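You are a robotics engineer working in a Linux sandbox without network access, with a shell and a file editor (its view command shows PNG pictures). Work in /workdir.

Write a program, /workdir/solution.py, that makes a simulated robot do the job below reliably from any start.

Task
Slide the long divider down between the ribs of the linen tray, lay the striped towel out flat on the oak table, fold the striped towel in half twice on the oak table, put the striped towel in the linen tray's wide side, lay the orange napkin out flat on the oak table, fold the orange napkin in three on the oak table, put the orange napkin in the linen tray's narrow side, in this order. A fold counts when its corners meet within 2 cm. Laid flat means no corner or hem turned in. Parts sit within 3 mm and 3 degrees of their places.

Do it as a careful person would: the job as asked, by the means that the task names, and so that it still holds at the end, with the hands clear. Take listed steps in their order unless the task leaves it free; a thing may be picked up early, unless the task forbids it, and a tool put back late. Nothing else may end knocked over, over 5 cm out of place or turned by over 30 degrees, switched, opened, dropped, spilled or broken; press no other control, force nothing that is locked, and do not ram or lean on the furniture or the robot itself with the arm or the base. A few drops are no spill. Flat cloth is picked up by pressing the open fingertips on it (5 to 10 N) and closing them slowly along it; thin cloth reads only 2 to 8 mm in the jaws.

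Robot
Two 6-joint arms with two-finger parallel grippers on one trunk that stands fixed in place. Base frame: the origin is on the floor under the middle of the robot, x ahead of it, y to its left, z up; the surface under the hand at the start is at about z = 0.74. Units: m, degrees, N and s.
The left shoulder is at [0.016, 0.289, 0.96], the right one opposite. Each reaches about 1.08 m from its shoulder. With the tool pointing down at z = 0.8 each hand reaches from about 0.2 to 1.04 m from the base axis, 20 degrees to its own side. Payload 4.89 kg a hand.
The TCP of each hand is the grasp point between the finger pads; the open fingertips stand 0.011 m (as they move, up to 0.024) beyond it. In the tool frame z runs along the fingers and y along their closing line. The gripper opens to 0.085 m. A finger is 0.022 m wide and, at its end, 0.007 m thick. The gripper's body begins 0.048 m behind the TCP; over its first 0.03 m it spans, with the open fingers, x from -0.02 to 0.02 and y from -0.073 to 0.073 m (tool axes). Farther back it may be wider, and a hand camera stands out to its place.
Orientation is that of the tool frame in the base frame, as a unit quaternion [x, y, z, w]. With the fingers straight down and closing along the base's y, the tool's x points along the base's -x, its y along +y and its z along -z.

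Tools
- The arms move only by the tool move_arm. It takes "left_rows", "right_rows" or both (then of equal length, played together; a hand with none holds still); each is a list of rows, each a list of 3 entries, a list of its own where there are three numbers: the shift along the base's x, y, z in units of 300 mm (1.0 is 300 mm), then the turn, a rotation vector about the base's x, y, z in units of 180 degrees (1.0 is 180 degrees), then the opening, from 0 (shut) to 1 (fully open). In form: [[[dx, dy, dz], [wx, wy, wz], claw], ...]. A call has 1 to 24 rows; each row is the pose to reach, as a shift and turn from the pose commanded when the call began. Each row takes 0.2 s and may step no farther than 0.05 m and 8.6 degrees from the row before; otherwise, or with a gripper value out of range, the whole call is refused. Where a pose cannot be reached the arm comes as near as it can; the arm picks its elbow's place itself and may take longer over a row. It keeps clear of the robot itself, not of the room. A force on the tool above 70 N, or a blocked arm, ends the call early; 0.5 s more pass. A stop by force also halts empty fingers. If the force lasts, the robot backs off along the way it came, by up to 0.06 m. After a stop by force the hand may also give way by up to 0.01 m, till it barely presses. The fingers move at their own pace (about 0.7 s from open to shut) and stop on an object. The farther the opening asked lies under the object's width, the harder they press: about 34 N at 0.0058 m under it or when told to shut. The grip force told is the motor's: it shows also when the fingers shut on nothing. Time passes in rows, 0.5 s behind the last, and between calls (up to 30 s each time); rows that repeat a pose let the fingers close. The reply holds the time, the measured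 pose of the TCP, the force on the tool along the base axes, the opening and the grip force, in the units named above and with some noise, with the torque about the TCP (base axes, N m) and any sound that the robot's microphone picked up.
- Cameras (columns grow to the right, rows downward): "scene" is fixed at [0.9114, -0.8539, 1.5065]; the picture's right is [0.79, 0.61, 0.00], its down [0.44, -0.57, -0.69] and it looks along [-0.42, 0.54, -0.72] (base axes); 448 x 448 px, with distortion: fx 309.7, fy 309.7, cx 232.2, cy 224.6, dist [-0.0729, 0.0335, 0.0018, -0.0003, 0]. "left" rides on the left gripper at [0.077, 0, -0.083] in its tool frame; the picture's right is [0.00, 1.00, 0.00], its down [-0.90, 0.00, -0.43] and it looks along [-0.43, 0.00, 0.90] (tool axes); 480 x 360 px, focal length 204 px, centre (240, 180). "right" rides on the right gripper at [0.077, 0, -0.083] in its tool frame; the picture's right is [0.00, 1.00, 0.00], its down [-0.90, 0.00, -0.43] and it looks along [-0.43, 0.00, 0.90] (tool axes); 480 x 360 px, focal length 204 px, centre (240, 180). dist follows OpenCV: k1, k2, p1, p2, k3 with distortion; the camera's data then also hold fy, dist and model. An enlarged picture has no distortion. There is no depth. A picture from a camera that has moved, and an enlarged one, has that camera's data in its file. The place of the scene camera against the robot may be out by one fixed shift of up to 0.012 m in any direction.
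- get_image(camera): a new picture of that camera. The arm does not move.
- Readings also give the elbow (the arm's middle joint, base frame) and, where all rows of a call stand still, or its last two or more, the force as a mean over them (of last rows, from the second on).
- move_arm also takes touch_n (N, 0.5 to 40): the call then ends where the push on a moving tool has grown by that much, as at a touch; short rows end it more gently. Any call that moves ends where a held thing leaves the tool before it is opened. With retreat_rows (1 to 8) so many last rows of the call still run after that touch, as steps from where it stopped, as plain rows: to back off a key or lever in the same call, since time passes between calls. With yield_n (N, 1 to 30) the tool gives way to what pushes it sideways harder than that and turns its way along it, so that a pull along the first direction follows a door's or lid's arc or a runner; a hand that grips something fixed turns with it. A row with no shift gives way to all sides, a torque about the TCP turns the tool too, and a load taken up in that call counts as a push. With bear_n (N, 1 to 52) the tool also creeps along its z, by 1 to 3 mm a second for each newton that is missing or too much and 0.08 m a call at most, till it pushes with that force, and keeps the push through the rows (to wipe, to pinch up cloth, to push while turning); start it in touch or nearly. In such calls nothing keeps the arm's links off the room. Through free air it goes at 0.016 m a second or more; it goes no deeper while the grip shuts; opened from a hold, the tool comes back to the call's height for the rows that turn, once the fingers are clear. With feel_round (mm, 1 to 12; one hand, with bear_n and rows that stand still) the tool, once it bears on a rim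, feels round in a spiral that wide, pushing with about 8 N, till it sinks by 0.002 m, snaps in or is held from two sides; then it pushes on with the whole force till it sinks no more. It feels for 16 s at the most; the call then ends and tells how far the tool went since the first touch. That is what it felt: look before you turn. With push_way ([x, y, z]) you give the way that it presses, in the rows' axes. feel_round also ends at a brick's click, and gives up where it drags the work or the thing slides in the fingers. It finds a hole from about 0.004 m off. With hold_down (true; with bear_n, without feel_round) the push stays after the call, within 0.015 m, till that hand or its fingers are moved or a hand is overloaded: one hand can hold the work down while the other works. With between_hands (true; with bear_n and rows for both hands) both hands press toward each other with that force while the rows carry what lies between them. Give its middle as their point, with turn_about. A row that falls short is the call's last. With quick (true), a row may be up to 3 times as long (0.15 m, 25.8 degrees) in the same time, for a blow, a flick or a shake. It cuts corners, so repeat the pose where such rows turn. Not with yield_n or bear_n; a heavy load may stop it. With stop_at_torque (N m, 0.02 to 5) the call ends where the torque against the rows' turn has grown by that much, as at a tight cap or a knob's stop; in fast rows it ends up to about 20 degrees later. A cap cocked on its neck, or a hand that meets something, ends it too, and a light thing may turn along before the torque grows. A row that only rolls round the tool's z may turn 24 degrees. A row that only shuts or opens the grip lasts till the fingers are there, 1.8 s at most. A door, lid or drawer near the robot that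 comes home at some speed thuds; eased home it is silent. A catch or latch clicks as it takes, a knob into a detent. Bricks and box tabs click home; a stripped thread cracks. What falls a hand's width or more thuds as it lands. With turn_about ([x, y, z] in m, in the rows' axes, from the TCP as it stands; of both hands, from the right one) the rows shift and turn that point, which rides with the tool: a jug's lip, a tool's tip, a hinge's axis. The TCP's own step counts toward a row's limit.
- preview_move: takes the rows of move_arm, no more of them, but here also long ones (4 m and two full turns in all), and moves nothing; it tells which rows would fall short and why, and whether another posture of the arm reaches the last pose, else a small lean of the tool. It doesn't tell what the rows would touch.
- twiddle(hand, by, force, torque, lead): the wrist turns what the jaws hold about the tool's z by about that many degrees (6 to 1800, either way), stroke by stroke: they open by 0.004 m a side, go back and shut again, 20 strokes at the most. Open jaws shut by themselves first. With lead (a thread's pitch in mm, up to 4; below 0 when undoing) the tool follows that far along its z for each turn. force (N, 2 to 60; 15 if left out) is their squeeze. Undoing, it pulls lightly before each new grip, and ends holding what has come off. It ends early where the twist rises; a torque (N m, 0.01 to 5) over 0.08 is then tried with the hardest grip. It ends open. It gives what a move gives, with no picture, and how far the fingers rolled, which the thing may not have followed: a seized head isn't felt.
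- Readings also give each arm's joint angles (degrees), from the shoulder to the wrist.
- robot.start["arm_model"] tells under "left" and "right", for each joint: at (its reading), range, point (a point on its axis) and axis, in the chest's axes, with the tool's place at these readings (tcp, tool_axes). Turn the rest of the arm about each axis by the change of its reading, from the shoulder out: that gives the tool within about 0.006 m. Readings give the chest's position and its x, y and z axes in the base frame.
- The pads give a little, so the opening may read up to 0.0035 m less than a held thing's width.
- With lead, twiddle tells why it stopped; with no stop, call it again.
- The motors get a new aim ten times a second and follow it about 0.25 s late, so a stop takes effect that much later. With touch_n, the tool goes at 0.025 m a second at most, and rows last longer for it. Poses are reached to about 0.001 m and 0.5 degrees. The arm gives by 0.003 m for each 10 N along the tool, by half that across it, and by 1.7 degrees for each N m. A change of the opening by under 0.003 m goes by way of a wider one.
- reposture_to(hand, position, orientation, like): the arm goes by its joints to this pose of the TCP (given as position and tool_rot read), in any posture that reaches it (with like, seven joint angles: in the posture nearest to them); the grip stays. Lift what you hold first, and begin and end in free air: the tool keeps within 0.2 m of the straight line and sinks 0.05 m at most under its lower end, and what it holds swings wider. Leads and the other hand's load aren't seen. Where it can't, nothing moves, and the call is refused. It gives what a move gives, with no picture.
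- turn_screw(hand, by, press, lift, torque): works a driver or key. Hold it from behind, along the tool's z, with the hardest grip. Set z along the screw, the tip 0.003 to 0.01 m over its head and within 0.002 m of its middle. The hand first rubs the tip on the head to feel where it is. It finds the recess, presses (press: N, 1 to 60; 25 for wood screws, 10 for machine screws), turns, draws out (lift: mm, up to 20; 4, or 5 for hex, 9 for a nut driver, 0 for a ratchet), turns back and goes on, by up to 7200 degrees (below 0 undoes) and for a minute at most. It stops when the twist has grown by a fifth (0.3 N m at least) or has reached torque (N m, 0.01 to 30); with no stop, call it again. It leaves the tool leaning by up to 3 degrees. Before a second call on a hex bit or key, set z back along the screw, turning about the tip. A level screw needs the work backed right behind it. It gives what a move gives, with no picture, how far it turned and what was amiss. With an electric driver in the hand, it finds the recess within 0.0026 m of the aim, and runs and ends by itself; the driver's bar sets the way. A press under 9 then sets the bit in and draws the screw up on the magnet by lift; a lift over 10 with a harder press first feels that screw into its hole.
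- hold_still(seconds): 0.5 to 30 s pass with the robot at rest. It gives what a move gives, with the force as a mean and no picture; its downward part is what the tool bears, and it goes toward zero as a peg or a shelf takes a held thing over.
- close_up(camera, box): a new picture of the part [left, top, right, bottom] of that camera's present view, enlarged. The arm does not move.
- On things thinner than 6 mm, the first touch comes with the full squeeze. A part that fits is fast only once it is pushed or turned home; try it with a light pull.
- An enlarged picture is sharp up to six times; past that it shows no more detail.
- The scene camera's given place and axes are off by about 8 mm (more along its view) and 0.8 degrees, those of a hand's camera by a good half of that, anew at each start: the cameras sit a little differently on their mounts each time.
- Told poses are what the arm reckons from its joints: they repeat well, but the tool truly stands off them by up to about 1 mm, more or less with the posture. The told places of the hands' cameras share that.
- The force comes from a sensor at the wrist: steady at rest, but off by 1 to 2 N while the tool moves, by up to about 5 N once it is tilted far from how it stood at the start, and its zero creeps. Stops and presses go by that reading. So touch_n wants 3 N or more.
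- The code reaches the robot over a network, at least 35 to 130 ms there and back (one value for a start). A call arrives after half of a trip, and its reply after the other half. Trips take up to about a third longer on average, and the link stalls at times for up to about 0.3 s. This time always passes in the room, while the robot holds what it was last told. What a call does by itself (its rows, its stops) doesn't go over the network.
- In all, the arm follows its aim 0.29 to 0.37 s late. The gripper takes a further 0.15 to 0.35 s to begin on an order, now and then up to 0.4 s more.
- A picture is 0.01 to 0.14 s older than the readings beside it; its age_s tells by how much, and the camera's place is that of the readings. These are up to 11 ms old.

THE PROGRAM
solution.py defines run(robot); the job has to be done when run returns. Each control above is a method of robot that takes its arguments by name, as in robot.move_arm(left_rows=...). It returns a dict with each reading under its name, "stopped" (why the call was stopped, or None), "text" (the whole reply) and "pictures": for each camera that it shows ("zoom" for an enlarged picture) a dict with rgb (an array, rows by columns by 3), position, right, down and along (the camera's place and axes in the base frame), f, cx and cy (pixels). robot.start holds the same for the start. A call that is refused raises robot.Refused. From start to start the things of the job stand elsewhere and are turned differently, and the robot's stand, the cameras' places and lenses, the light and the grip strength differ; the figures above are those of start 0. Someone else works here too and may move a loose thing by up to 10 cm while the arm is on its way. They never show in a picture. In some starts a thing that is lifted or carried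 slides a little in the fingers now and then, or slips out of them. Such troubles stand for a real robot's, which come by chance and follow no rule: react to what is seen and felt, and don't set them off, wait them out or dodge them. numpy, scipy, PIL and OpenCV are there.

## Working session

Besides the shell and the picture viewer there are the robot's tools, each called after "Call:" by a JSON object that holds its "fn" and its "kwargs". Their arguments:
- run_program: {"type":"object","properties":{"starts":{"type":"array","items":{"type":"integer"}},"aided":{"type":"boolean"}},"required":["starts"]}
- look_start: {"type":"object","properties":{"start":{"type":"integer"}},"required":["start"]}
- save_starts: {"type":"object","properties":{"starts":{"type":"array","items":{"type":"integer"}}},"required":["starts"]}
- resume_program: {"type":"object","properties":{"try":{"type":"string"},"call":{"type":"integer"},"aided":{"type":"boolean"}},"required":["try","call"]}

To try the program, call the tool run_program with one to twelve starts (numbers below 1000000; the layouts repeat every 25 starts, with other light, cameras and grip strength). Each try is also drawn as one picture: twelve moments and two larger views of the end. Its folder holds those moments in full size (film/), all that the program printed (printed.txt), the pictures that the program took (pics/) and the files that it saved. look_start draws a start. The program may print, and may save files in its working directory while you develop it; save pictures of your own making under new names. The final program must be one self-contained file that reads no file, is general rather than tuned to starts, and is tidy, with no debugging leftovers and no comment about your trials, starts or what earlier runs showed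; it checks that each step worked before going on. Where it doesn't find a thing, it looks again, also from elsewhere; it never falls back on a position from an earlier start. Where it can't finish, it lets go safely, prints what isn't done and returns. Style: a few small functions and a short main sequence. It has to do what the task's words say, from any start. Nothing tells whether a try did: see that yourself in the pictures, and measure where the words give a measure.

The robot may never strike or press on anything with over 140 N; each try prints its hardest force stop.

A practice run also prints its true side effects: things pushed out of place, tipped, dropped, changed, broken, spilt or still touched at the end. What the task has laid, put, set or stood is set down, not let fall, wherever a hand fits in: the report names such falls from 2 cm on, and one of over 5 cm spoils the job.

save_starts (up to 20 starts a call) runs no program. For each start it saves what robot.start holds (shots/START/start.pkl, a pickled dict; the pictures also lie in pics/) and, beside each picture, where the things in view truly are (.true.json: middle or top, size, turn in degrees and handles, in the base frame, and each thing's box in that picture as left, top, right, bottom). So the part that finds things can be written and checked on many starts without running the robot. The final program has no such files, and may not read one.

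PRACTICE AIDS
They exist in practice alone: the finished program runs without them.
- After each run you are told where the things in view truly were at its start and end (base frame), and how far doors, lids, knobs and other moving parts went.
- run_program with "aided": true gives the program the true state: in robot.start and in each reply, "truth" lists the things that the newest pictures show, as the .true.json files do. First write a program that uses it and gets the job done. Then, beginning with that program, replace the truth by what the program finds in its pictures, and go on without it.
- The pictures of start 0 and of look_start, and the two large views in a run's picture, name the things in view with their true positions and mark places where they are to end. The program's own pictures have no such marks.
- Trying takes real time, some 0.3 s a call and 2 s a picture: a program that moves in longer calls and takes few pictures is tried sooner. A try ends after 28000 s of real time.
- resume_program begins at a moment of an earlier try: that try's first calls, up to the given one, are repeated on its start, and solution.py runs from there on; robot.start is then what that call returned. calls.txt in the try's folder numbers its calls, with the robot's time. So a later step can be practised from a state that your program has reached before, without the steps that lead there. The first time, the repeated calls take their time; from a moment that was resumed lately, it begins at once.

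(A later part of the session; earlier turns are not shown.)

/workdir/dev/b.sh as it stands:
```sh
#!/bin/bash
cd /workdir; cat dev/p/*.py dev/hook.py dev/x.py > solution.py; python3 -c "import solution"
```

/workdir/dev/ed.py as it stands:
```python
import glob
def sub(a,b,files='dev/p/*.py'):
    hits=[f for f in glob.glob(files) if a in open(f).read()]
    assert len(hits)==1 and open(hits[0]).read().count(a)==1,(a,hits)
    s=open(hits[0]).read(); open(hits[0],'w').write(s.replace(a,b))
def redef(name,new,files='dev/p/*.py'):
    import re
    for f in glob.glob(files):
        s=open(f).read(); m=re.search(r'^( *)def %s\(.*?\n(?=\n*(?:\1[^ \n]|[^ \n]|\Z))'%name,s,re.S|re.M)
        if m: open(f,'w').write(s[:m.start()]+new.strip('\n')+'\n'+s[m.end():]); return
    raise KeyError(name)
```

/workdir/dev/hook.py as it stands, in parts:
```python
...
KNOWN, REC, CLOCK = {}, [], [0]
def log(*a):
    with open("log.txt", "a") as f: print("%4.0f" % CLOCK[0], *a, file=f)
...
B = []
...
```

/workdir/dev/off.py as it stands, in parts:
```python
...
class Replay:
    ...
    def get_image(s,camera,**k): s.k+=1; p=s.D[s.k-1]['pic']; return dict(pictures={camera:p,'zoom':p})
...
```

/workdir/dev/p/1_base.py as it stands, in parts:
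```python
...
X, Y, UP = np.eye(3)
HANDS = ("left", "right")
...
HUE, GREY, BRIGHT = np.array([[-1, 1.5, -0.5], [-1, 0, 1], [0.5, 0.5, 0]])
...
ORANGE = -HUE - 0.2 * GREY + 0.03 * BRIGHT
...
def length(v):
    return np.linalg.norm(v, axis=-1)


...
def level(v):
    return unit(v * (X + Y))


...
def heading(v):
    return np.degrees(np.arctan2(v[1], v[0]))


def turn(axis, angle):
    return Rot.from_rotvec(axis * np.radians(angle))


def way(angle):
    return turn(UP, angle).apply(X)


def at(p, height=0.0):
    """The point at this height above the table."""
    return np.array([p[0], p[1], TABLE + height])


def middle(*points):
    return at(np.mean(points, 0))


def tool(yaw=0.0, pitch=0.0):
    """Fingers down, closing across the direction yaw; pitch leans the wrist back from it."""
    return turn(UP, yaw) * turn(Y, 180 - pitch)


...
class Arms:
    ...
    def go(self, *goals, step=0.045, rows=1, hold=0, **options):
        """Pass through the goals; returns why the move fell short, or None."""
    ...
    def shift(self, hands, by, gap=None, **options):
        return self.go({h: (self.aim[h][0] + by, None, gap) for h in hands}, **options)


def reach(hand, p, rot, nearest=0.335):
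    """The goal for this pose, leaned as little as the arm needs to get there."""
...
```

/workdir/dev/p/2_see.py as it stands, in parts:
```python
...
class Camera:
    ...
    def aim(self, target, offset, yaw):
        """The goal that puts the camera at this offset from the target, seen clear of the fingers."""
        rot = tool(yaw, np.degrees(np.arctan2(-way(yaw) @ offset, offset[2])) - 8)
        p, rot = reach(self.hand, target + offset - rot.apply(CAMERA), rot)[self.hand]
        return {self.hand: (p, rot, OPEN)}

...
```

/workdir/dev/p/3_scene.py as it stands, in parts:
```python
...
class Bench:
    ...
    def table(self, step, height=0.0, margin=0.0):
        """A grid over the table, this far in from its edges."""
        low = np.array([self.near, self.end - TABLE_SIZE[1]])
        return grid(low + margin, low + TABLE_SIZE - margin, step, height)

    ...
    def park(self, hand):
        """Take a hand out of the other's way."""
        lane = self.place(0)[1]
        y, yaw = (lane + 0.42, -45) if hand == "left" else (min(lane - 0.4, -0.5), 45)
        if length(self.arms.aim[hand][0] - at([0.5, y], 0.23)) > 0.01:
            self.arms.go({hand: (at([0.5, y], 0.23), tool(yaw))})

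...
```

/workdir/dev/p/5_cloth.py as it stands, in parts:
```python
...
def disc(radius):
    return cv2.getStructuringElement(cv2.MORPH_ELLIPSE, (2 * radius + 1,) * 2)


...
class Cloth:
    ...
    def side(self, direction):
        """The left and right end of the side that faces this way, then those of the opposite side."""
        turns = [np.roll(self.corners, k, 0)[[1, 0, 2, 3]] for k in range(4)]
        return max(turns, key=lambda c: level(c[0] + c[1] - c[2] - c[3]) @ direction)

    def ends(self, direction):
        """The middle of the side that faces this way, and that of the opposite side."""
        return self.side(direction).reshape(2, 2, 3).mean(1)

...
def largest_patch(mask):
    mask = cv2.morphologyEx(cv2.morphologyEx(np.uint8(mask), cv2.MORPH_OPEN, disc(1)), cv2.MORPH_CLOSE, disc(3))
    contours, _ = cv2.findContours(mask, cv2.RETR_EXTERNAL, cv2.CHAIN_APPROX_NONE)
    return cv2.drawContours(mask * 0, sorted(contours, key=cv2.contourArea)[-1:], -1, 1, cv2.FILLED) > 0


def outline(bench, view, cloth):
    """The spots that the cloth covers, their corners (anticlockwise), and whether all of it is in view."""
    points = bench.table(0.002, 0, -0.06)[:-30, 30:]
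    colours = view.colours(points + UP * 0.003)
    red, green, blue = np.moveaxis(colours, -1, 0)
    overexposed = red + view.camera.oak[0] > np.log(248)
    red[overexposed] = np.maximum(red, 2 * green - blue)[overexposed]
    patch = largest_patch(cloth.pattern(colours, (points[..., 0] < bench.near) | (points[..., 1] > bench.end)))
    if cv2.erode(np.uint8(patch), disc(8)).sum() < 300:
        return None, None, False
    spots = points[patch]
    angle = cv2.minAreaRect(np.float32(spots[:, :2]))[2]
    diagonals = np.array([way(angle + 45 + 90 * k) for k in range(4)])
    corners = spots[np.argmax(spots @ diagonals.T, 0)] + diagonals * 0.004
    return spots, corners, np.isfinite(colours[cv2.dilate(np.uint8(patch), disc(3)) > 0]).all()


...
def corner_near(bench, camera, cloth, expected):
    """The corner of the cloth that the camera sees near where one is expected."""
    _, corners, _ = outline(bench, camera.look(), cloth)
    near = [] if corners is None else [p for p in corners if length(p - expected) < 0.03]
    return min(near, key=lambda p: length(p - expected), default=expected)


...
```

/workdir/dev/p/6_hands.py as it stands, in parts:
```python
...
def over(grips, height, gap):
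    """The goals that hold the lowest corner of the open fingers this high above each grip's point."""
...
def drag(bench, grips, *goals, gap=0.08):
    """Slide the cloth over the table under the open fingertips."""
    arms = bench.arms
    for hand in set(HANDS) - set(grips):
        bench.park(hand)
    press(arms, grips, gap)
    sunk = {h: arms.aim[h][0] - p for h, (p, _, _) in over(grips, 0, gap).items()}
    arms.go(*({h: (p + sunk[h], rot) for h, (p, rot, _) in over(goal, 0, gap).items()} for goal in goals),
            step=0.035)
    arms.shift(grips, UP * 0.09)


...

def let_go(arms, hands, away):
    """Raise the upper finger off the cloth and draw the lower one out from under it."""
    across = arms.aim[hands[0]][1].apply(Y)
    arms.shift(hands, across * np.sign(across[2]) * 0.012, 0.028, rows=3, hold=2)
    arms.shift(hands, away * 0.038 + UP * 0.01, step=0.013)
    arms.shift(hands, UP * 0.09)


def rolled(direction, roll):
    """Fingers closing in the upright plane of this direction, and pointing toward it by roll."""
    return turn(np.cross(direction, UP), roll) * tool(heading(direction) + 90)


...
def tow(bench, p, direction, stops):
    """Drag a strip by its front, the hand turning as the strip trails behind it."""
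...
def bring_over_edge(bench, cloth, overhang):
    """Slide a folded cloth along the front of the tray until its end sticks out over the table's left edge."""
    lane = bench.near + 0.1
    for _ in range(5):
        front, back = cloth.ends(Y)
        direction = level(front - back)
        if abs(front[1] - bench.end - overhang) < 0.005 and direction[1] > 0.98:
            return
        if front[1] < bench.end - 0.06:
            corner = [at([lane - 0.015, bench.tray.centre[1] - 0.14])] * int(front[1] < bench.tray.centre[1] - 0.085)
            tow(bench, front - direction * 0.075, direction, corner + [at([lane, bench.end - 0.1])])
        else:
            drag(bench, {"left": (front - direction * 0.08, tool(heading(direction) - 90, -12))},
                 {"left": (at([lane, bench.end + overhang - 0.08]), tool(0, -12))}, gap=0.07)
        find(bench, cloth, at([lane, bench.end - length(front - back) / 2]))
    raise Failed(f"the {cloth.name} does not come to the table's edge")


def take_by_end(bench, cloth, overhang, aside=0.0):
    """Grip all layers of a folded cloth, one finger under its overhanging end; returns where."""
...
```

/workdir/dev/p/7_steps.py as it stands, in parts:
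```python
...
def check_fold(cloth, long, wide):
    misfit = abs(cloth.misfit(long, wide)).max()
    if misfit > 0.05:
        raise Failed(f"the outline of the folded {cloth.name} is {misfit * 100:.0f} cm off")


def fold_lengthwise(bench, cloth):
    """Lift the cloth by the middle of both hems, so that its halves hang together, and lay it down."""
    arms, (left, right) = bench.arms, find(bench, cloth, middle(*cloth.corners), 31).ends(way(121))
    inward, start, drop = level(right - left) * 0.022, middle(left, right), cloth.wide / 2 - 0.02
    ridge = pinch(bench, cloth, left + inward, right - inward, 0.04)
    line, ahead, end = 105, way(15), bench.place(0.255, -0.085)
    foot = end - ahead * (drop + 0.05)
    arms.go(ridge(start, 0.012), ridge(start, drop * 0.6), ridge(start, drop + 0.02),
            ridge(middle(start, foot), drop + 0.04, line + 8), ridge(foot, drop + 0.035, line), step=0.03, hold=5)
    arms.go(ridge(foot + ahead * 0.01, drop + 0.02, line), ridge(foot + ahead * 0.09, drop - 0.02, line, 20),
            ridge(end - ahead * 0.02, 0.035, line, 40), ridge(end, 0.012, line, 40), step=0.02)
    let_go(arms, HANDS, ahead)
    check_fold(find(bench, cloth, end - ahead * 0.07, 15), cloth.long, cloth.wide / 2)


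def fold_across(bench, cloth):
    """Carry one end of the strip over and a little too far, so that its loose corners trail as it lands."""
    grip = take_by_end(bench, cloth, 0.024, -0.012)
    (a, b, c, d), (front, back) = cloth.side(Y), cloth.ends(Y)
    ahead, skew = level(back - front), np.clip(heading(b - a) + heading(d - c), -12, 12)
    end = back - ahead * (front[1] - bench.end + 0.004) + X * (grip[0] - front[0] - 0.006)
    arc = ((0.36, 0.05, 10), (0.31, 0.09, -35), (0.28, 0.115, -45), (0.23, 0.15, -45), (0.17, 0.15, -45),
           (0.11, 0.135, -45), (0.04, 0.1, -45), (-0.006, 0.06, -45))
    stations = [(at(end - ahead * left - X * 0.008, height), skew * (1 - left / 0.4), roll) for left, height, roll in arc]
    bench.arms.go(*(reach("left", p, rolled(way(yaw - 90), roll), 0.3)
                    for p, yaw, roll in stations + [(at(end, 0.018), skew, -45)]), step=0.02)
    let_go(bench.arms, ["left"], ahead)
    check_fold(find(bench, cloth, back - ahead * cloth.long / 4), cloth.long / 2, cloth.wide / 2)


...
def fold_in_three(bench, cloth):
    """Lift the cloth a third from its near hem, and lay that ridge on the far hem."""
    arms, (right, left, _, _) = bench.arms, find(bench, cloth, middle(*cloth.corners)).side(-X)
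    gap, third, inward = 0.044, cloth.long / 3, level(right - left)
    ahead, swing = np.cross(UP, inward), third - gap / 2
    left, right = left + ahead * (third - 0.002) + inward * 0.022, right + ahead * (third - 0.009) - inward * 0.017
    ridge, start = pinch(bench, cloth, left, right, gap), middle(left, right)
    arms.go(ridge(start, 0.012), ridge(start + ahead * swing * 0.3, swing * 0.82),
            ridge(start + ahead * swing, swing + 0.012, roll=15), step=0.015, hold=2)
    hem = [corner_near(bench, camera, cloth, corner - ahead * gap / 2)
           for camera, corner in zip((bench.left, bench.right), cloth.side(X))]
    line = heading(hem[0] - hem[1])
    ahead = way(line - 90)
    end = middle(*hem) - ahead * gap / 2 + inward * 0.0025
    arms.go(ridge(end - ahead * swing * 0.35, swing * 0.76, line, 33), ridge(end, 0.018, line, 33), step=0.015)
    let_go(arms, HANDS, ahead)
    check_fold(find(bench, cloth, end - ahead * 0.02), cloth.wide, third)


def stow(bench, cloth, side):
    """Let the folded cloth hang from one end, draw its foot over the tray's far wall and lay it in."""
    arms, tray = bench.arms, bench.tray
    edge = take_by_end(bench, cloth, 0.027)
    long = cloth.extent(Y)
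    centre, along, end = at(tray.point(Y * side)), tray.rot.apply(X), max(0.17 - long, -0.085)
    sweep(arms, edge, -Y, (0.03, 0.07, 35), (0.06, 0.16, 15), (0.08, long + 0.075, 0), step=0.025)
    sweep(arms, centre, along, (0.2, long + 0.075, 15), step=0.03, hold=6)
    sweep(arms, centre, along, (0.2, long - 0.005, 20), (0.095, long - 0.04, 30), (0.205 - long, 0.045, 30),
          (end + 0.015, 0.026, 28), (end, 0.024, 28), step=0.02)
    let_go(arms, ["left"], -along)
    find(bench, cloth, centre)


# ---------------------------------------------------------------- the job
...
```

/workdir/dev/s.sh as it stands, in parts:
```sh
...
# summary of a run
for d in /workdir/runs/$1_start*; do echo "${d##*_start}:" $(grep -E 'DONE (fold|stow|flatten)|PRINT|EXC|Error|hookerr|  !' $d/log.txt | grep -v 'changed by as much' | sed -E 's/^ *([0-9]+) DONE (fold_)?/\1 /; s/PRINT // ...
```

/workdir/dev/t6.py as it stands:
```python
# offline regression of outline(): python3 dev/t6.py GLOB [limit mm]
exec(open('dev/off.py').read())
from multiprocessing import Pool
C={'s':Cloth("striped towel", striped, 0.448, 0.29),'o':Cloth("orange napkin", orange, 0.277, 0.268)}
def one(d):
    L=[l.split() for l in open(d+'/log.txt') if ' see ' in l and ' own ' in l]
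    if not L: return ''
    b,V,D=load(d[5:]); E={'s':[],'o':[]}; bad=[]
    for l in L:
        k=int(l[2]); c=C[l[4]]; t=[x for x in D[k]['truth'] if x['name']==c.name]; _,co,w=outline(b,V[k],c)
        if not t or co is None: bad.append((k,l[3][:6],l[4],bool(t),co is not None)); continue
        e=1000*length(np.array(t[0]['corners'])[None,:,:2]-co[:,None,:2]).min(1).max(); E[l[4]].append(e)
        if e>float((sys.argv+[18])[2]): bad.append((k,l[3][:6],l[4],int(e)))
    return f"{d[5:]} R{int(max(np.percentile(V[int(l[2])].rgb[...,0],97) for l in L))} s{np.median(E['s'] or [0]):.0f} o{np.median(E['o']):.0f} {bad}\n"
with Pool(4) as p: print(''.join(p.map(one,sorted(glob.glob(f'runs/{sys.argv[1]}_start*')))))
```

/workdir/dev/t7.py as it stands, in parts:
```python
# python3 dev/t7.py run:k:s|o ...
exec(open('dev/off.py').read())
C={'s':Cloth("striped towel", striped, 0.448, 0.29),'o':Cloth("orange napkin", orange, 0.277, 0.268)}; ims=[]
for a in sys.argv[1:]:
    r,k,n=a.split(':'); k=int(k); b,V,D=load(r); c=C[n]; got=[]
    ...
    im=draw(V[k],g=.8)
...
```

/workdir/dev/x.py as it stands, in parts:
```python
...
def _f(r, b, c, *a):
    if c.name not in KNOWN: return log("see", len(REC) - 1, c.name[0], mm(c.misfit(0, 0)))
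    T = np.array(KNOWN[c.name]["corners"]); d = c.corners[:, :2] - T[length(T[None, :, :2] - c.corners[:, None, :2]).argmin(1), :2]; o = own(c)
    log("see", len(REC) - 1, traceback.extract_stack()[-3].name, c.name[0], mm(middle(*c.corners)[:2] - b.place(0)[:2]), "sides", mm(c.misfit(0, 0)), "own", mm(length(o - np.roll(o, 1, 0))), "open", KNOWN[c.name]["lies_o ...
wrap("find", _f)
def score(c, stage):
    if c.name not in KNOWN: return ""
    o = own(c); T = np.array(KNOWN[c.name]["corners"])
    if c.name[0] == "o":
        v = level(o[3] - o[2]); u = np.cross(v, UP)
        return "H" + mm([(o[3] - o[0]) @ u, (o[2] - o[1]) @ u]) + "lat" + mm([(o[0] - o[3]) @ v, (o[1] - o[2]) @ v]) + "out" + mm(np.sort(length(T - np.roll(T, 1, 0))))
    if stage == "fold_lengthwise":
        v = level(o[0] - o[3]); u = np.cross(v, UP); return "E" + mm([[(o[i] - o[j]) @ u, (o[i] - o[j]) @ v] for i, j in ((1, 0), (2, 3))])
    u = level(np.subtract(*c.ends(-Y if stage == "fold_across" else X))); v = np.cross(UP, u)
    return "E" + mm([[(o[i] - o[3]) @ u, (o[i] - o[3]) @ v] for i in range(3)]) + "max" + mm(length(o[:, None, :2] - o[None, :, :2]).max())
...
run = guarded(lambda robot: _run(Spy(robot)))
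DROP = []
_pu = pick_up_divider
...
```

View /tmp/a.png

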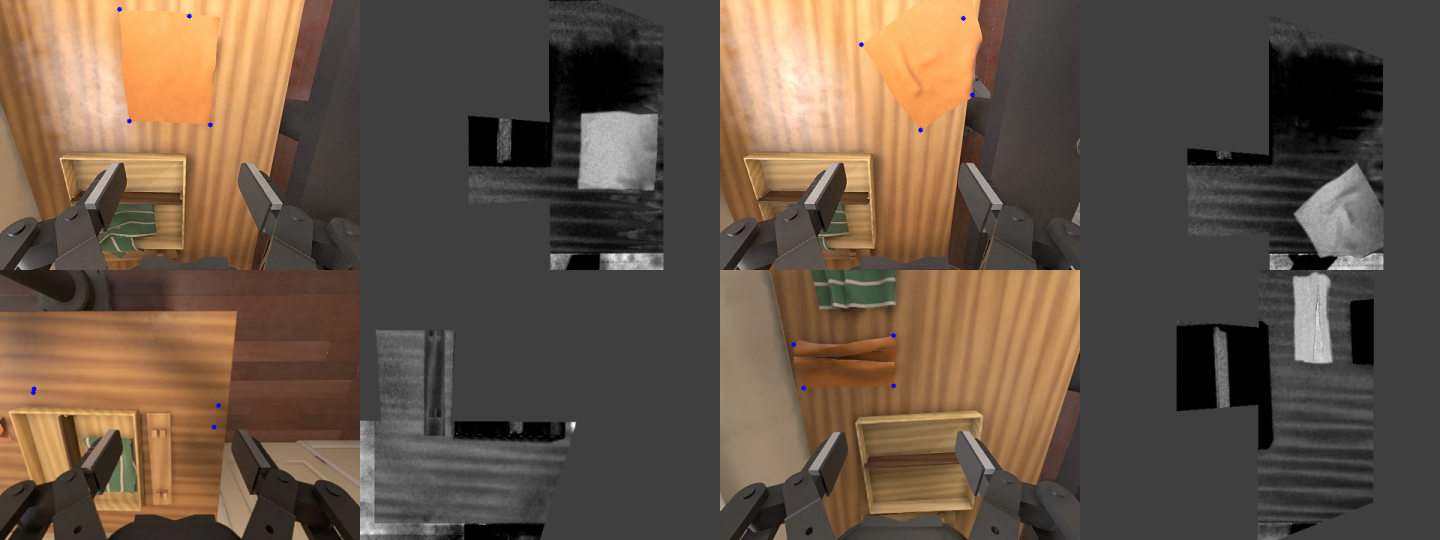

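```bash
cd /workdir; cat > /tmp/e.py <<'E'
exec(open('dev/ed.py').read())
redef('orange','''
def orange(colours, off_table):
    """The most orange place, out to the sharpest edge round it."""
    floor = off_table & (colours @ (GREY - BRIGHT / 2) > 0.1)
    shade = cv2.GaussianBlur(np.nan_to_num(colours @ ORANGE) * ~floor, (3, 3), 1)
    peak = cv2.blur(shade, (21, 21)).max()
    core = np.uint8(largest_patch(shade > max(0.75 * peak, 0.11)))
    outside = (shade < 0.25 * peak) | (cv2.dilate(core, disc(40)) == 0)
    relief = np.uint8(np.clip(shade, -0.05, peak) * 300 + 20)
    regions = cv2.watershed(np.dstack([relief] * 3), np.int32(np.where(core, 1, 2 * outside)))
    return (regions == 1) | ((regions < 0) & (shade > peak / 2))
''')
E
python3 /tmp/e.py; python3 dev/t6.py '05[012]' 14 | sed -E "s/\([0-9]+, '[a-z_]+', 's', [0-9]+\),? ?//g"
```

```text
050_start0 R225 s9 o4 [(73, 'pull_i', 'o', 18)]
050_start13 R215 s9 o5 []
050_start19 R250 s9 o73 [(73, 'pull_o', 'o', 72), (74, 'pull_i', 'o', 63), (75, 'pull_o', 'o', 83), (76, 'pull_i', 'o', 44), (77, 'pull_o', 'o', 80), (78, 'fold_i', 'o', 80), (81, 'fold_i', 'o', 84), (84, 'fold_i', 'o', 89), (87, 'fold_i', 'o', 86), (90, 'fold_i', 'o', 74)]
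050_start4 R163 s10 o3 []
050_start9 R236 s10 o6 []
051_start13 R195 s8 o9 [(59, 'push_b', 'o', 15), ]
051_start15 R202 s12 o7 []
051_start19 R241 s10 o5 []
051_start2 R244 s9 o6 [(131, 'pull_o', 'o', 72)]
051_start9 R223 s9 o6 [(115, 'pull_i', 'o', 14), (123, 'bring_', 'o', True, False), (126, 'bring_', 'o', True, False), (130, 'bring_', 'o', True, False)]
052_start0 R245 s8 o7 [(98, 'fold_i', 'o', 29), (99, 'bring_', 'o', 38), (100, 'bring_', 'o', 39)]
052_start1 R215 s8 o7 [(91, 'bring_', 'o', 30)]
052_start10 R194 s7 o6 [(84, 'pull_i', 'o', 17), (92, 'bring_', 'o', 46), (93, 'bring_', 'o', 50), (94, 'bring_', 'o', 46)]
052_start11 R255 s9 o9 [(81, 'pull_o', 'o', 103), (88, 'pull_i', 'o', 14), (89, 'pull_o', 'o', 130), (97, 'bring_', 'o', 32), (98, 'bring_', 'o', 37)]
052_start12 R200 s9 o8 [(74, 'push_b', 'o', 22), (107, 'bring_', 'o', 33), (108, 'bring_', 'o', 28)]
052_start3 R223 s9 o9 [(117, 'bring_', 'o', 26)]
052_start5 R254 s8 o12 [(80, 'pull_o', 'o', 46), (82, 'pull_o', 'o', 45), (83, 'pull_i', 'o', 33), (84, 'pull_o', 'o', 86), (85, 'fold_i', 'o', 96), (93, 'stow', 'o', 21)]
052_start6 R218 s7 o7 [(55, 'push_b', 'o', 15), (77, 'fetch', 'o', 15), (90, 'stow', 'o', 17)]
052_start7 R219 s7 o5 []
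052_start8 R255 s8 o54 [(80, 'pull_i', 'o', 124), (81, 'pull_o', 'o', 53), (83, 'pull_i', 'o', 88), (84, 'pull_o', 'o', 62), (85, 'pull_i', 'o', 113), (86, 'pull_o', 'o', 35), (88, 'pull_i', 'o', 101), (89, 'pull_o', 'o', 70), (90, 'pull_i', 'o', 98), (92, 'pull_i', 'o', 41), (95, 'pull_i', 'o', 108), (96, 'pull_o', 'o', 85)]
```

```bash
cd /workdir; python3 dev/t7.py 050_start19:77:o 052_start11:89:o 052_start5:85:o 051_start2:131:o
```

```text
(no output)
```

View /tmp/a.png

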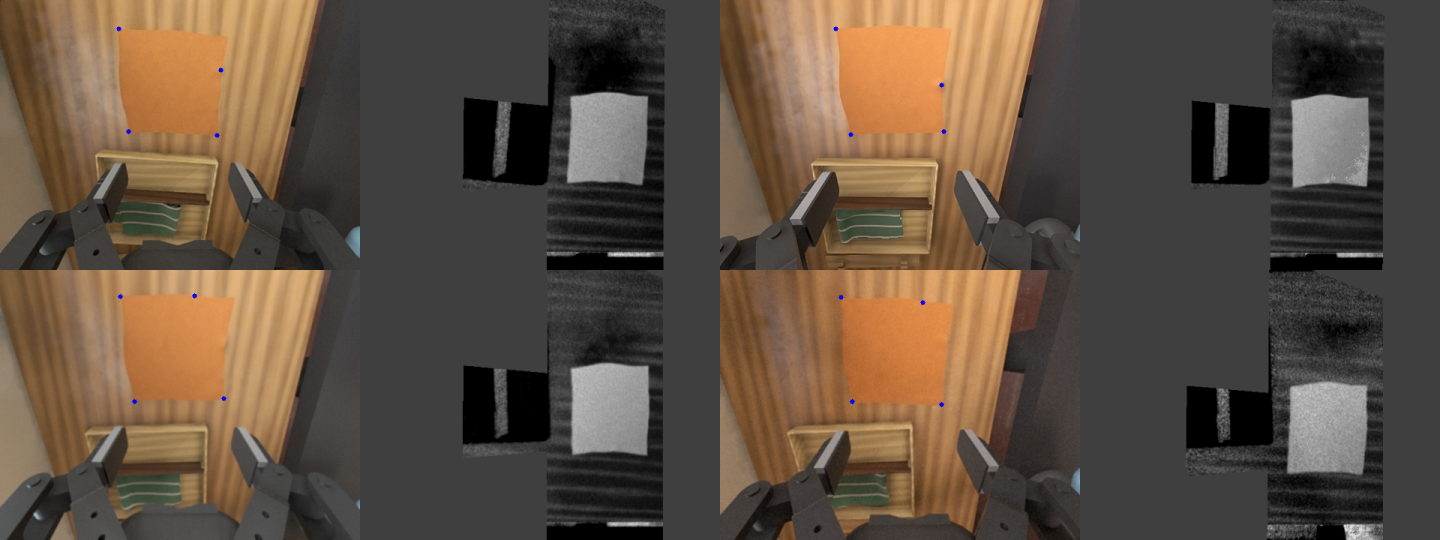

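```bash
cd /workdir; cat > /tmp/e.py <<'E'
exec(open('dev/ed.py').read())
redef('orange','''
def orange(colours, off_table):
    """What is nearer in colour to the orange beside it than to the wood round it."""
    floor = off_table & (colours @ (GREY - BRIGHT / 2) > 0.1)
    shade = cv2.GaussianBlur(colours @ ORANGE * ~floor, (3, 3), 1)
    patch = largest_patch(shade > max(0.6 * cv2.blur(np.nan_to_num(shade), (21, 21)).max(), 0.11))
    for _ in range(4):
        ring = (cv2.dilate(np.uint8(patch), disc(12)) > patch) & np.isfinite(shade)
        if ring.any():
            total, count = (cv2.blur(np.where(patch, values, 0), (41, 41)) for values in (shade, 1.0))
            inside = (total + 0.002 * np.nanmedian(shade[patch])) / (count + 0.002)
            patch = largest_patch(shade > (np.fmax(inside, 0.11) + np.clip(np.median(shade[ring]), -0.04, 0.05)) / 2)
    return patch
'''.replace('for values in (shade, 1.0)','for values in (np.nan_to_num(shade), 1.0)'))
sub("points = bench.table(0.002, 0, -0.06)[:-30, 30:]","points = bench.table(0.002, 0, -0.06)[:-22, 30:]")
E
python3 /tmp/e.py; python3 dev/t6.py '05[012]' 14 | sed -E "s/\([0-9]+, '[a-z_]+', 's', [0-9]+\),? ?//g"
```

```text
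050_start0 R225 s9 o4 []
050_start13 R215 s9 o4 []
050_start19 R250 s9 o4 []
050_start4 R163 s10 o3 []
050_start9 R236 s10 o4 []
051_start13 R195 s8 o11 [(59, 'push_b', 'o', 15), ]
051_start15 R202 s12 o8 []
051_start19 R241 s10 o5 []
051_start2 R244 s9 o6 []
051_start9 R223 s9 o6 [(123, 'bring_', 'o', True, False), (126, 'bring_', 'o', True, False), (130, 'bring_', 'o', True, False)]
052_start0 R245 s8 o7 [(99, 'bring_', 'o', 38), (100, 'bring_', 'o', 39)]
052_start1 R215 s8 o9 [(91, 'bring_', 'o', 31)]
052_start10 R194 s7 o7 [(84, 'pull_i', 'o', 15), (93, 'bring_', 'o', 50), (94, 'bring_', 'o', 46)]
052_start11 R255 s9 o7 [(82, 'pull_i', 'o', 15), (88, 'pull_i', 'o', 15), (97, 'bring_', 'o', 32), (98, 'bring_', 'o', 37)]
052_start12 R200 s9 o8 [(74, 'push_b', 'o', 22), (107, 'bring_', 'o', 33), (108, 'bring_', 'o', 28)]
052_start3 R223 s9 o9 [(83, 'push_b', 'o', 14), (105, 'fetch', 'o', 14), (117, 'bring_', 'o', 26)]
052_start5 R254 s8 o5 [(93, 'stow', 'o', 18)]
052_start6 R218 s7 o8 [(55, 'push_b', 'o', 15), (77, 'fetch', 'o', 15), (90, 'stow', 'o', 16)]
052_start7 R219 s7 o6 []
052_start8 R255 s8 o6 [(85, 'pull_i', 'o', 48), (88, 'pull_i', 'o', 16), (90, 'pull_i', 'o', 18), (92, 'pull_i', 'o', 19), (95, 'pull_i', 'o', 16)]
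```

```bash
cd /workdir; cat > /tmp/e.py <<'E'
exec(open('dev/ed.py').read())
redef('let_go','''
def let_go(arms, hands, away):
    """Raise the upper finger off the cloth and draw the lower one out from under it."""
    across = arms.aim[hands[0]][1].apply(Y)
    arms.shift(hands, across * np.sign(across[2]) * 0.012, 0.028, rows=3, hold=2)
    arms.shift(hands, away + UP * 0.008, step=0.013)
    arms.shift(hands, level(away) * 0.04 + UP * 0.09)
''')
sub('''    let_go(arms, HANDS, ahead)
    check_fold(find(bench, cloth, end - ahead * 0.07''','''    let_go(arms, HANDS, ahead * 0.06)
    check_fold(find(bench, cloth, end - ahead * 0.07''')
sub('let_go(arms, HANDS, ahead)\n','let_go(arms, HANDS, ahead * 0.06)\n')
sub('let_go(arms, ["left"], -along)','let_go(arms, ["left"], -along * 0.035)')
redef('fold_across','''
def fold_across(bench, cloth):
    """Carry one end of the strip over and a little too far, so that its loose corners trail as it lands."""
    grip, (a, b, c, d) = take_by_end(bench, cloth, 0.024, -0.012), cloth.side(Y)
    skew = np.clip(heading(b - a) + heading(d - c), -12, 12)
    end = c + turn(UP, skew).apply((grip - a) * (X - Y)) + [-0.0015, 0.024, 0]
    arc = ((0.34, 0.05, 10), (0.29, 0.09, -35), (0.26, 0.115, -45), (0.21, 0.15, -45), (0.16, 0.15, -45),
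           (0.1, 0.135, -45), (0.04, 0.1, -45), (-0.006, 0.06, -45), (0, 0.018, -45))
    bench.arms.go(*(reach("left", at(end + Y * to_go - X * 0.008 * bool(to_go), height),
                          rolled(way(skew * (1 - to_go / 0.4) - 90), roll), 0.3)
                    for to_go, height, roll in arc), step=0.02)
    let_go(bench.arms, ["left"], -Y * 0.045)
    check_fold(find(bench, cloth, middle(c, d) + Y * cloth.long / 4), cloth.long / 2, cloth.wide / 2)
''')
sub('''            corner = [at([lane - 0.015, bench.tray.centre[1] - 0.14])] * int(front[1] < bench.tray.centre[1] - 0.085)
            tow(bench, front - direction * 0.075, direction, corner + [at([lane, bench.end - 0.1])])''','''            start = front - direction * 0.075
            tow(bench, start, direction, [p for p in route if p[1] > start[1] - 0.05 * (p[0] < start[0])])''')
sub('''    lane = bench.near + 0.1
''','''    lane, beside = bench.near + 0.1, bench.tray.centre[1]
    route = [at(p) for p in ((lane + 0.07, beside - 0.32), (max(lane - 0.01, 0.305), beside - 0.2),
                             (lane - 0.01, beside - 0.06), (lane, bench.end - 0.1))]
''')
sub('''max(0.17 - long, -0.085)''','''max(0.17 - long, -0.1)''')
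sub('''inward * 0.0025''','''inward * 0.0065''')
sub('(lane + 0.42, -45)','(lane + 0.46, -45)')
sub('if length(p - expected) < 0.03]','if length(p - expected) < 0.035]')
sub('''DROP = []''','''_lg = let_go
def peek(tag):
    fr = [f for f in traceback.extract_stack() if f.name.startswith("fold") or f.name == "stow"][-1].name
    B[0].arms.robot.get_image(camera="left"); log("PEEK", tag, fr, len(REC) - 1, score(CUR[0], fr))
def let_go(*a, **k): peek("held"); _lg(*a, **k)
CUR = [None]
_fi = find
def find(b, c, *a): CUR[0] = c; return _fi(b, c, *a)
DROP = []''','dev/x.py')
sub('traceback.extract_stack()[-3].name','traceback.extract_stack()[-4].name','dev/x.py')
sub('''    find(bench, cloth, centre)

''','''    for p, q in (ends := find(bench, cloth, centre).ends(along)), ends[::-1]:
        peek("pat")
        drag(bench, {"left": (p + level(q - p) * 0.035 + UP * 0.007, tool(heading(along)))}, gap=0.06)
    find(bench, cloth, centre)

''')
sub('''    arms.go(*({h: (p + sunk[h], rot) for h, (p, rot, _) in over(goal, 0, gap).items()} for goal in goals),
            step=0.035)''','''    arms.go(*({h: (p + sunk[h], rot) for h, (p, rot, _) in over(goal, 0, gap).items()} for goal in (grips, *goals)),
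            step=0.035)''')
E
python3 /tmp/e.py && bash dev/b.sh; sed -i "s/DONE (fold|stow|flatten)|PRINT/DONE (fold|stow|flatten)|PEEK|PRINT/; s/s\/PRINT \/\/;/s\/PRINT \/\/; s\/^ *[0-9]+ PEEK ([a-z]+) [a-z_]+ [0-9]+\/\\\\1\/; s\/hand out of reach.*: the arm\/\/; s\/ m and .* degrees.\/\/; s\/out\\\\[[^]]*\\\\]\/\/;/" dev/s.sh; cat dev/s.sh
```

```text
#!/bin/bash
# summary of a run
for d in /workdir/runs/$1_start*; do echo "${d##*_start}:" $(grep -E 'DONE (fold|stow|flatten)|PEEK|PRINT|EXC|Error|hookerr|  !' $d/log.txt | grep -v 'changed by as much' | sed -E 's/^ *([0-9]+) DONE (fold_)?/\1 /; s/PRINT //; s/^ *[0-9]+ PEEK ([a-z]+) [a-z_]+ [0-9]+/\1/; s/hand out of reach.*: the arm//; s/ m and .* degrees.//; s/out\[[^]]*\]//; s/lengthwise/F1/; s/across/F2/; s/in_three/F3/; s/flatten/fl/' | cut -c1-150 | tr '\n' '|'); done
```

Call:
{"fn": "run_program", "kwargs": {"starts": [0,5,8,10,11,14,16,17], "aided": true}}

```text
start 0: the program ran to its end; ended at 724 s after 428 calls; force stops 0; side effects: none; picture: runs/053_start0/film.png
truly, at the start (base frame, m): linen tray middle [0.591, 0.185, 0.762], turned -92.0 degrees; long divider middle [0.626, 0.418, 0.777], turned 0.0 degrees; striped towel middle [0.74, -0.418, 0.745], its own corners [[0.664, -0.275, 0.741], [0.654, -0.558, 0.741], [0.855, -0.56, 0.741], [0.835, -0.274, 0.741]], 48% lying open; oak table top [0.58, 0.02, 0.74], turned -90.0 degrees; linen tray's wide side top [0.593, 0.256, 0.745], turned -92.0 degrees; orange napkin middle [0.71, -0.145, 0.748], its own corners [[0.571, -0.144, 0.742], [0.812, -0.228, 0.741], [0.861, -0.111, 0.741], [0.604, -0.048, 0.741]], 45% lying open; linen tray's narrow side top [0.589, 0.084, 0.745], turned -92.0 degrees; divider stand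 middle [0.626, 0.418, 0.755], turned 0.0 degrees
truly, at the end (base frame, m): linen tray middle [0.592, 0.185, 0.762], turned -92.0 degrees; long divider middle [0.592, 0.155, 0.77], turned -1.0 degrees; striped towel middle [0.616, 0.256, 0.749], its own corners [[0.517, 0.334, 0.753], [0.513, 0.328, 0.749], [0.511, 0.33, 0.748], [0.518, 0.33, 0.746]], 27% lying open; oak table top [0.58, 0.02, 0.74], turned -90.0 degrees; linen tray's wide side top [0.594, 0.256, 0.745], turned -92.0 degrees; orange napkin middle [0.607, 0.09, 0.748], its own corners [[0.466, 0.057, 0.749], [0.738, 0.06, 0.752], [0.746, 0.129, 0.746], [0.467, 0.124, 0.746]], 37% lying open; linen tray's narrow side top [0.589, 0.084, 0.745], turned -92.0 degrees; teal t-shirt middle [0.389, -0.759, 0.773], its own corners (two of the hem, then the upper outer ends) [[0.434, -0.753, 0.743], [0.393, -0.747, 0.741], [0.342, -0.687, 0.741], [0.408, -0.861, 0.741]], the middle of its top edge [0.335, -0.773, 0.747], 21% lying open; folded yellow t-shirt middle [0.665, -0.755, 0.771], turned -89.0 degrees; folded yellow t-shirt middle [0.675, -0.751, 0.75], turned -91.0 degrees
The job is done.

start 5: the program ran to its end; ended at 706 s after 397 calls; force stops 0; side effects: none; picture: runs/053_start5/film.png
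truly, at the start (base frame, m): linen tray middle [0.619, 0.294, 0.762], turned -88.0 degrees; long divider middle [0.621, 0.555, 0.777], turned 7.0 degrees; striped towel middle [0.739, -0.323, 0.745], its own corners [[0.673, -0.175, 0.741], [0.64, -0.459, 0.741], [0.848, -0.472, 0.741], [0.842, -0.186, 0.741]], 49% lying open; oak table top [0.58, 0.12, 0.74], turned -90.0 degrees; linen tray's wide side top [0.617, 0.365, 0.745], turned -88.0 degrees; orange napkin middle [0.796, -0.032, 0.744], its own corners [[0.66, -0.022, 0.741], [0.907, -0.104, 0.741], [0.946, 0.018, 0.741], [0.688, 0.065, 0.741]], 52% lying open; linen tray's narrow side top [0.623, 0.193, 0.745], turned -88.0 degrees; divider stand middle [0.621, 0.555, 0.755], turned 7.0 degrees
truly, at the end (base frame, m): linen tray middle [0.619, 0.293, 0.762], turned -88.0 degrees; long divider middle [0.62, 0.263, 0.77], turned 2.0 degrees; striped towel middle [0.64, 0.366, 0.749], its own corners [[0.534, 0.439, 0.753], [0.531, 0.429, 0.748], [0.532, 0.43, 0.747], [0.537, 0.432, 0.746]], 27% lying open; oak table top [0.58, 0.12, 0.74], turned -90.0 degrees; linen tray's wide side top [0.617, 0.364, 0.745], turned -88.0 degrees; orange napkin middle [0.63, 0.192, 0.747], its own corners [[0.495, 0.136, 0.746], [0.764, 0.171, 0.753], [0.771, 0.241, 0.746], [0.493, 0.231, 0.746]], 39% lying open; linen tray's narrow side top [0.623, 0.192, 0.745], turned -88.0 degrees; teal t-shirt middle [0.389, -0.659, 0.773], its own corners (two of the hem, then the upper outer ends) [[0.434, -0.653, 0.743], [0.393, -0.647, 0.741], [0.342, -0.587, 0.741], [0.408, -0.761, 0.741]], the middle of its top edge [0.335, -0.673, 0.747], 21% lying open; folded yellow t-shirt middle [0.665, -0.655, 0.771], turned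 -89.0 degrees; folded yellow t-shirt middle [0.675, -0.651, 0.75], turned -91.0 degrees
The job is done.

start 8: the program ran to its end; ended at 740 s after 425 calls; force stops 3, the hardest at 127 N; side effects: ln towel is still touched; picture: runs/053_start8/film.png
truly, at the start (base frame, m): linen tray middle [0.687, 0.227, 0.762], turned -91.0 degrees; long divider middle [0.716, 0.472, 0.777], turned 5.0 degrees; striped towel middle [0.834, -0.377, 0.745], its own corners [[0.768, -0.229, 0.741], [0.738, -0.511, 0.741], [0.938, -0.527, 0.741], [0.939, -0.241, 0.741]], 48% lying open; oak table top [0.63, 0.07, 0.74], turned -90.0 degrees; linen tray's wide side top [0.688, 0.298, 0.745], turned -91.0 degrees; orange napkin middle [0.799, -0.108, 0.744], its own corners [[0.672, -0.161, 0.741], [0.93, -0.124, 0.741], [0.912, 0.003, 0.741], [0.659, -0.069, 0.741]], 52% lying open; linen tray's narrow side top [0.686, 0.126, 0.745], turned -91.0 degrees; divider stand middle [0.716, 0.472, 0.755], turned 5.0 degrees
truly, at the end (base frame, m): linen tray middle [0.688, 0.228, 0.762], turned -91.0 degrees; long divider middle [0.688, 0.198, 0.77], turned -1.0 degrees; striped towel middle [0.518, 0.316, 0.915], its own corners [[0.527, 0.376, 0.97], [0.533, 0.367, 0.954], [0.524, 0.367, 0.956], [0.505, 0.327, 0.937]], 10% lying open; oak table top [0.63, 0.07, 0.74], turned -90.0 degrees; linen tray's wide side top [0.689, 0.299, 0.745], turned -91.0 degrees; orange napkin middle [0.595, -0.176, 0.744], its own corners [[0.448, -0.09, 0.741], [0.549, -0.301, 0.742], [0.644, -0.316, 0.741], [0.721, -0.052, 0.741]], 66% lying open; linen tray's narrow side top [0.686, 0.127, 0.745], turned -91.0 degrees; divider stand middle [0.716, 0.473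, 0.755], turned 5.0 degrees
Stopped: the outline of the folded orange napkin is 18 cm off. Not done: folding the napkin in three, putting the napkin in the narrow side.

start 10: the program ran to its end; ended at 465 s after 284 calls; force stops 0; side effects: none; picture: runs/053_start10/film.png
truly, at the start (base frame, m): linen tray middle [0.605, 0.229, 0.762], turned -92.0 degrees; long divider middle [0.629, 0.494, 0.777], turned -3.0 degrees; striped towel middle [0.77, -0.379, 0.745], its own corners [[0.682, -0.243, 0.741], [0.695, -0.527, 0.741], [0.897, -0.511, 0.741], [0.852, -0.228, 0.741]], 48% lying open; oak table top [0.58, 0.07, 0.74], turned -90.0 degrees; linen tray's wide side top [0.607, 0.3, 0.745], turned -92.0 degrees; orange napkin middle [0.71, -0.126, 0.744], its own corners [[0.579, -0.168, 0.741], [0.84, -0.152, 0.741], [0.831, -0.024, 0.741], [0.573, -0.076, 0.741]], 52% lying open; linen tray's narrow side top [0.602, 0.128, 0.745], turned -92.0 degrees; divider stand middle [0.629, 0.494, 0.755], turned -3.0 degrees
truly, at the end (base frame, m): linen tray middle [0.606, 0.228, 0.762], turned -92.0 degrees; long divider middle [0.606, 0.198, 0.77], turned -1.0 degrees; striped towel middle [0.283, 0.589, 0.744], its own corners [[0.349, 0.699, 0.746], [0.349, 0.697, 0.744], [0.354, 0.694, 0.741], [0.357, 0.687, 0.741]], 26% lying open; oak table top [0.58, 0.07, 0.74], turned -90.0 degrees; linen tray's wide side top [0.608, 0.299, 0.745], turned -92.0 degrees; orange napkin middle [0.822, -0.114, 0.744], its own corners [[0.686, -0.138, 0.741], [0.943, -0.162, 0.741], [0.954, -0.025, 0.741], [0.693, -0.052, 0.741]], 52% lying open; linen tray's narrow side top [0.603, 0.127, 0.745], turned -92.0 degrees; teal t-shirt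 middle [0.389, -0.709, 0.773], its own corners (two of the hem, then the upper outer ends) [[0.434, -0.703, 0.743], [0.393, -0.696, 0.741], [0.342, -0.636, 0.741], [0.408, -0.811, 0.741]], the middle of its top edge [0.335, -0.723, 0.747], 21% lying open; folded yellow t-shirt middle [0.665, -0.704, 0.771], turned -89.0 degrees; folded yellow t-shirt middle [0.675, -0.7, 0.75], turned -91.0 degrees; divider stand middle [0.629, 0.494, 0.755], turned -3.0 degrees
Stopped: the striped towel does not come to the table's edge. Not done: putting the towel in the wide side, fetching the napkin, laying the napkin flat, folding the napkin in three, putting the napkin in the narrow side.

start 11: the program ran to its end; ended at 715 s after 423 calls; force stops 0; side effects: none; picture: runs/053_start11/film.png
truly, at the start (base frame, m): linen tray middle [0.593, 0.337, 0.762], turned -91.0 degrees; long divider middle [0.626, 0.596, 0.777], turned 2.0 degrees; striped towel middle [0.777, -0.282, 0.745], its own corners [[0.708, -0.136, 0.741], [0.687, -0.421, 0.741], [0.89, -0.427, 0.741], [0.875, -0.141, 0.741]], 48% lying open; oak table top [0.58, 0.17, 0.74], turned -90.0 degrees; linen tray's wide side top [0.594, 0.408, 0.745], turned -91.0 degrees; orange napkin middle [0.724, -0.026, 0.744], its own corners [[0.587, -0.043, 0.741], [0.846, -0.077, 0.741], [0.861, 0.052, 0.741], [0.599, 0.048, 0.741]], 52% lying open; linen tray's narrow side top [0.59, 0.236, 0.745], turned -91.0 degrees
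truly, at the end (base frame, m): linen tray middle [0.593, 0.339, 0.762], turned -91.0 degrees; long divider middle [0.593, 0.308, 0.77], turned -1.0 degrees; striped towel middle [0.619, 0.409, 0.749], its own corners [[0.515, 0.479, 0.751], [0.518, 0.479, 0.749], [0.511, 0.481, 0.746], [0.518, 0.483, 0.746]], 27% lying open; oak table top [0.58, 0.17, 0.74], turned -90.0 degrees; linen tray's wide side top [0.595, 0.41, 0.745], turned -91.0 degrees; orange napkin middle [0.599, 0.227, 0.747], its own corners [[0.46, 0.196, 0.756], [0.725, 0.177, 0.748], [0.739, 0.277, 0.746], [0.465, 0.276, 0.746]], 39% lying open; linen tray's narrow side top [0.591, 0.238, 0.745], turned -91.0 degrees; teal t-shirt middle [0.389, -0.609, 0.773], its own corners (two of the hem, then the upper outer ends) [[0.434, -0.603, 0.743], [0.393, -0.597, 0.741], [0.342, -0.537, 0.741], [0.408, -0.711, 0.741]], the middle of its top edge [0.335, -0.623, 0.747], 21% lying open; folded yellow t-shirt middle [0.665, -0.605, 0.771], turned -89.0 degrees; folded yellow t-shirt middle [0.675, -0.601, 0.75], turned -91.0 degrees
The job is done.

start 14: the program ran to its end; ended at 690 s after 405 calls; force stops 0; side effects: none; picture: runs/053_start14/film.png
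truly, at the start (base frame, m): linen tray middle [0.704, 0.284, 0.762], turned -87.0 degrees; long divider middle [0.755, 0.558, 0.777], turned -4.0 degrees; striped towel middle [0.879, -0.327, 0.745], its own corners [[0.797, -0.188, 0.741], [0.8, -0.471, 0.741], [1.002, -0.462, 0.741], [0.966, -0.179, 0.741]], 48% lying open; oak table top [0.68, 0.12, 0.74], turned -90.0 degrees; linen tray's wide side top [0.7, 0.355, 0.745], turned -87.0 degrees; orange napkin middle [0.869, -0.046, 0.744], its own corners [[0.745, -0.105, 0.741], [1.001, -0.054, 0.741], [0.974, 0.072, 0.741], [0.726, -0.015, 0.741]], 52% lying open; linen tray's narrow side top [0.709, 0.183, 0.745], turned -87.0 degrees; divider stand middle [0.755, 0.558, 0.755], turned -4.0 degrees
truly, at the end (base frame, m): linen tray middle [0.705, 0.283, 0.762], turned -87.0 degrees; long divider middle [0.707, 0.253, 0.77], turned 3.0 degrees; striped towel middle [0.727, 0.356, 0.749], its own corners [[0.62, 0.429, 0.752], [0.615, 0.418, 0.749], [0.616, 0.419, 0.748], [0.624, 0.419, 0.746]], 27% lying open; oak table top [0.68, 0.12, 0.74], turned -90.0 degrees; linen tray's wide side top [0.701, 0.354, 0.745], turned -87.0 degrees; orange napkin middle [0.721, 0.175, 0.747], its own corners [[0.581, 0.135, 0.75], [0.851, 0.133, 0.748], [0.857, 0.235, 0.746], [0.58, 0.206, 0.746]], 39% lying open; linen tray's narrow side top [0.711, 0.182, 0.745], turned -87.0 degrees; teal t-shirt middle [0.489, -0.659, 0.773], its own corners (two of the hem, then the upper outer ends) [[0.534, -0.653, 0.743], [0.493, -0.647, 0.741], [0.442, -0.587, 0.741], [0.508, -0.761, 0.741]], the middle of its top edge [0.435, -0.673, 0.747], 21% lying open; folded yellow t-shirt middle [0.765, -0.655, 0.771], turned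 -89.0 degrees; folded yellow t-shirt middle [0.775, -0.651, 0.75], turned -91.0 degrees
The job is done.

start 16: the program ran to its end; ended at 752 s after 444 calls; force stops 0; side effects: none; picture: runs/053_start16/film.png
truly, at the start (base frame, m): linen tray middle [0.608, 0.237, 0.762], turned -93.0 degrees; long divider middle [0.651, 0.505, 0.777], turned 7.0 degrees; striped towel middle [0.69, -0.384, 0.745], its own corners [[0.62, -0.238, 0.741], [0.598, -0.521, 0.741], [0.799, -0.53, 0.741], [0.79, -0.244, 0.741]], 48% lying open; oak table top [0.58, 0.07, 0.74], turned -90.0 degrees; linen tray's wide side top [0.611, 0.308, 0.745], turned -93.0 degrees; orange napkin middle [0.72, -0.139, 0.744], its own corners [[0.59, -0.184, 0.741], [0.851, -0.162, 0.741], [0.839, -0.035, 0.741], [0.583, -0.091, 0.741]], 52% lying open; linen tray's narrow side top [0.604, 0.136, 0.745], turned -93.0 degrees; folded yellow t-shirt middle [0.665, -0.704, 0.771], turned -89.0 degrees; folded yellow t-shirt middle [0.675, -0.7, 0.75], turned -91.0 degrees
truly, at the end (base frame, m): linen tray middle [0.608, 0.236, 0.762], turned -93.0 degrees; long divider middle [0.607, 0.206, 0.77], turned -2.0 degrees; striped towel middle [0.647, 0.304, 0.749], its own corners [[0.545, 0.382, 0.75], [0.548, 0.379, 0.748], [0.54, 0.377, 0.746], [0.593, 0.32, 0.746]], 27% lying open; oak table top [0.58, 0.07, 0.74], turned -90.0 degrees; linen tray's wide side top [0.611, 0.307, 0.745], turned -93.0 degrees; orange napkin middle [0.617, 0.133, 0.749], its own corners [[0.472, 0.107, 0.751], [0.743, 0.084, 0.762], [0.76, 0.171, 0.746], [0.482, 0.176, 0.746]], 37% lying open; linen tray's narrow side top [0.603, 0.135, 0.745], turned -93.0 degrees;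 teal t-shirt middle [0.389, -0.709, 0.773], its own corners (two of the hem, then the upper outer ends) [[0.434, -0.703, 0.743], [0.393, -0.696, 0.741], [0.342, -0.636, 0.741], [0.408, -0.811, 0.741]], the middle of its top edge [0.335, -0.723, 0.747], 21% lying open; folded yellow t-shirt middle [0.665, -0.704, 0.771], turned -89.0 degrees; folded yellow t-shirt middle [0.675, -0.7, 0.75], turned -91.0 degrees
Trying again: the divider slipped out of the fingers.
The job is done.

start 17: the program ran to its end; ended at 659 s after 398 calls; force stops 0; side effects: none; picture: runs/053_start17/film.png
truly, at the start (base frame, m): linen tray middle [0.67, 0.183, 0.762], turned -89.0 degrees; long divider middle [0.7, 0.442, 0.777], turned 4.0 degrees; striped towel middle [0.834, -0.421, 0.745], its own corners [[0.764, -0.274, 0.741], [0.741, -0.557, 0.741], [0.942, -0.567, 0.741], [0.934, -0.281, 0.741]], 48% lying open; oak table top [0.63, 0.02, 0.74], turned -90.0 degrees; linen tray's wide side top [0.669, 0.254, 0.745], turned -89.0 degrees; orange napkin middle [0.839, -0.152, 0.744], its own corners [[0.71, -0.199, 0.741], [0.969, -0.174, 0.741], [0.956, -0.045, 0.741], [0.7, -0.106, 0.741]], 53% lying open; linen tray's narrow side top [0.671, 0.082, 0.745], turned -89.0 degrees; divider stand middle [0.7, 0.442, 0.755], turned 4.0 degrees
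truly, at the end (base frame, m): linen tray middle [0.67, 0.183, 0.762], turned -89.0 degrees; long divider middle [0.671, 0.153, 0.77], turned 1.0 degrees; striped towel middle [0.703, 0.255, 0.749], its own corners [[0.599, 0.331, 0.753], [0.596, 0.324, 0.747], [0.594, 0.32, 0.746], [0.652, 0.269, 0.746]], 27% lying open; oak table top [0.63, 0.02, 0.74], turned -90.0 degrees; linen tray's wide side top [0.669, 0.254, 0.745], turned -89.0 degrees; orange napkin middle [0.686, 0.075, 0.747], its own corners [[0.549, 0.023, 0.746], [0.822, 0.047, 0.755], [0.827, 0.12, 0.746], [0.548, 0.117, 0.746]], 38% lying open; linen tray's narrow side top [0.671, 0.082, 0.745], turned -89.0 degrees; teal t-shirt middle [0.439, -0.759, 0.773], its own corners (two of the hem, then the upper outer ends) [[0.484, -0.753, 0.743], [0.443, -0.746, 0.741], [0.392, -0.686, 0.741], [0.458, -0.861, 0.741]], the middle of its top edge [0.385, -0.773, 0.747], 21% lying open; folded yellow t-shirt middle [0.715, -0.754, 0.771], turned -89.0 degrees; folded yellow t-shirt middle [0.725, -0.75, 0.75], turned -91.0 degrees
The job is done.
```

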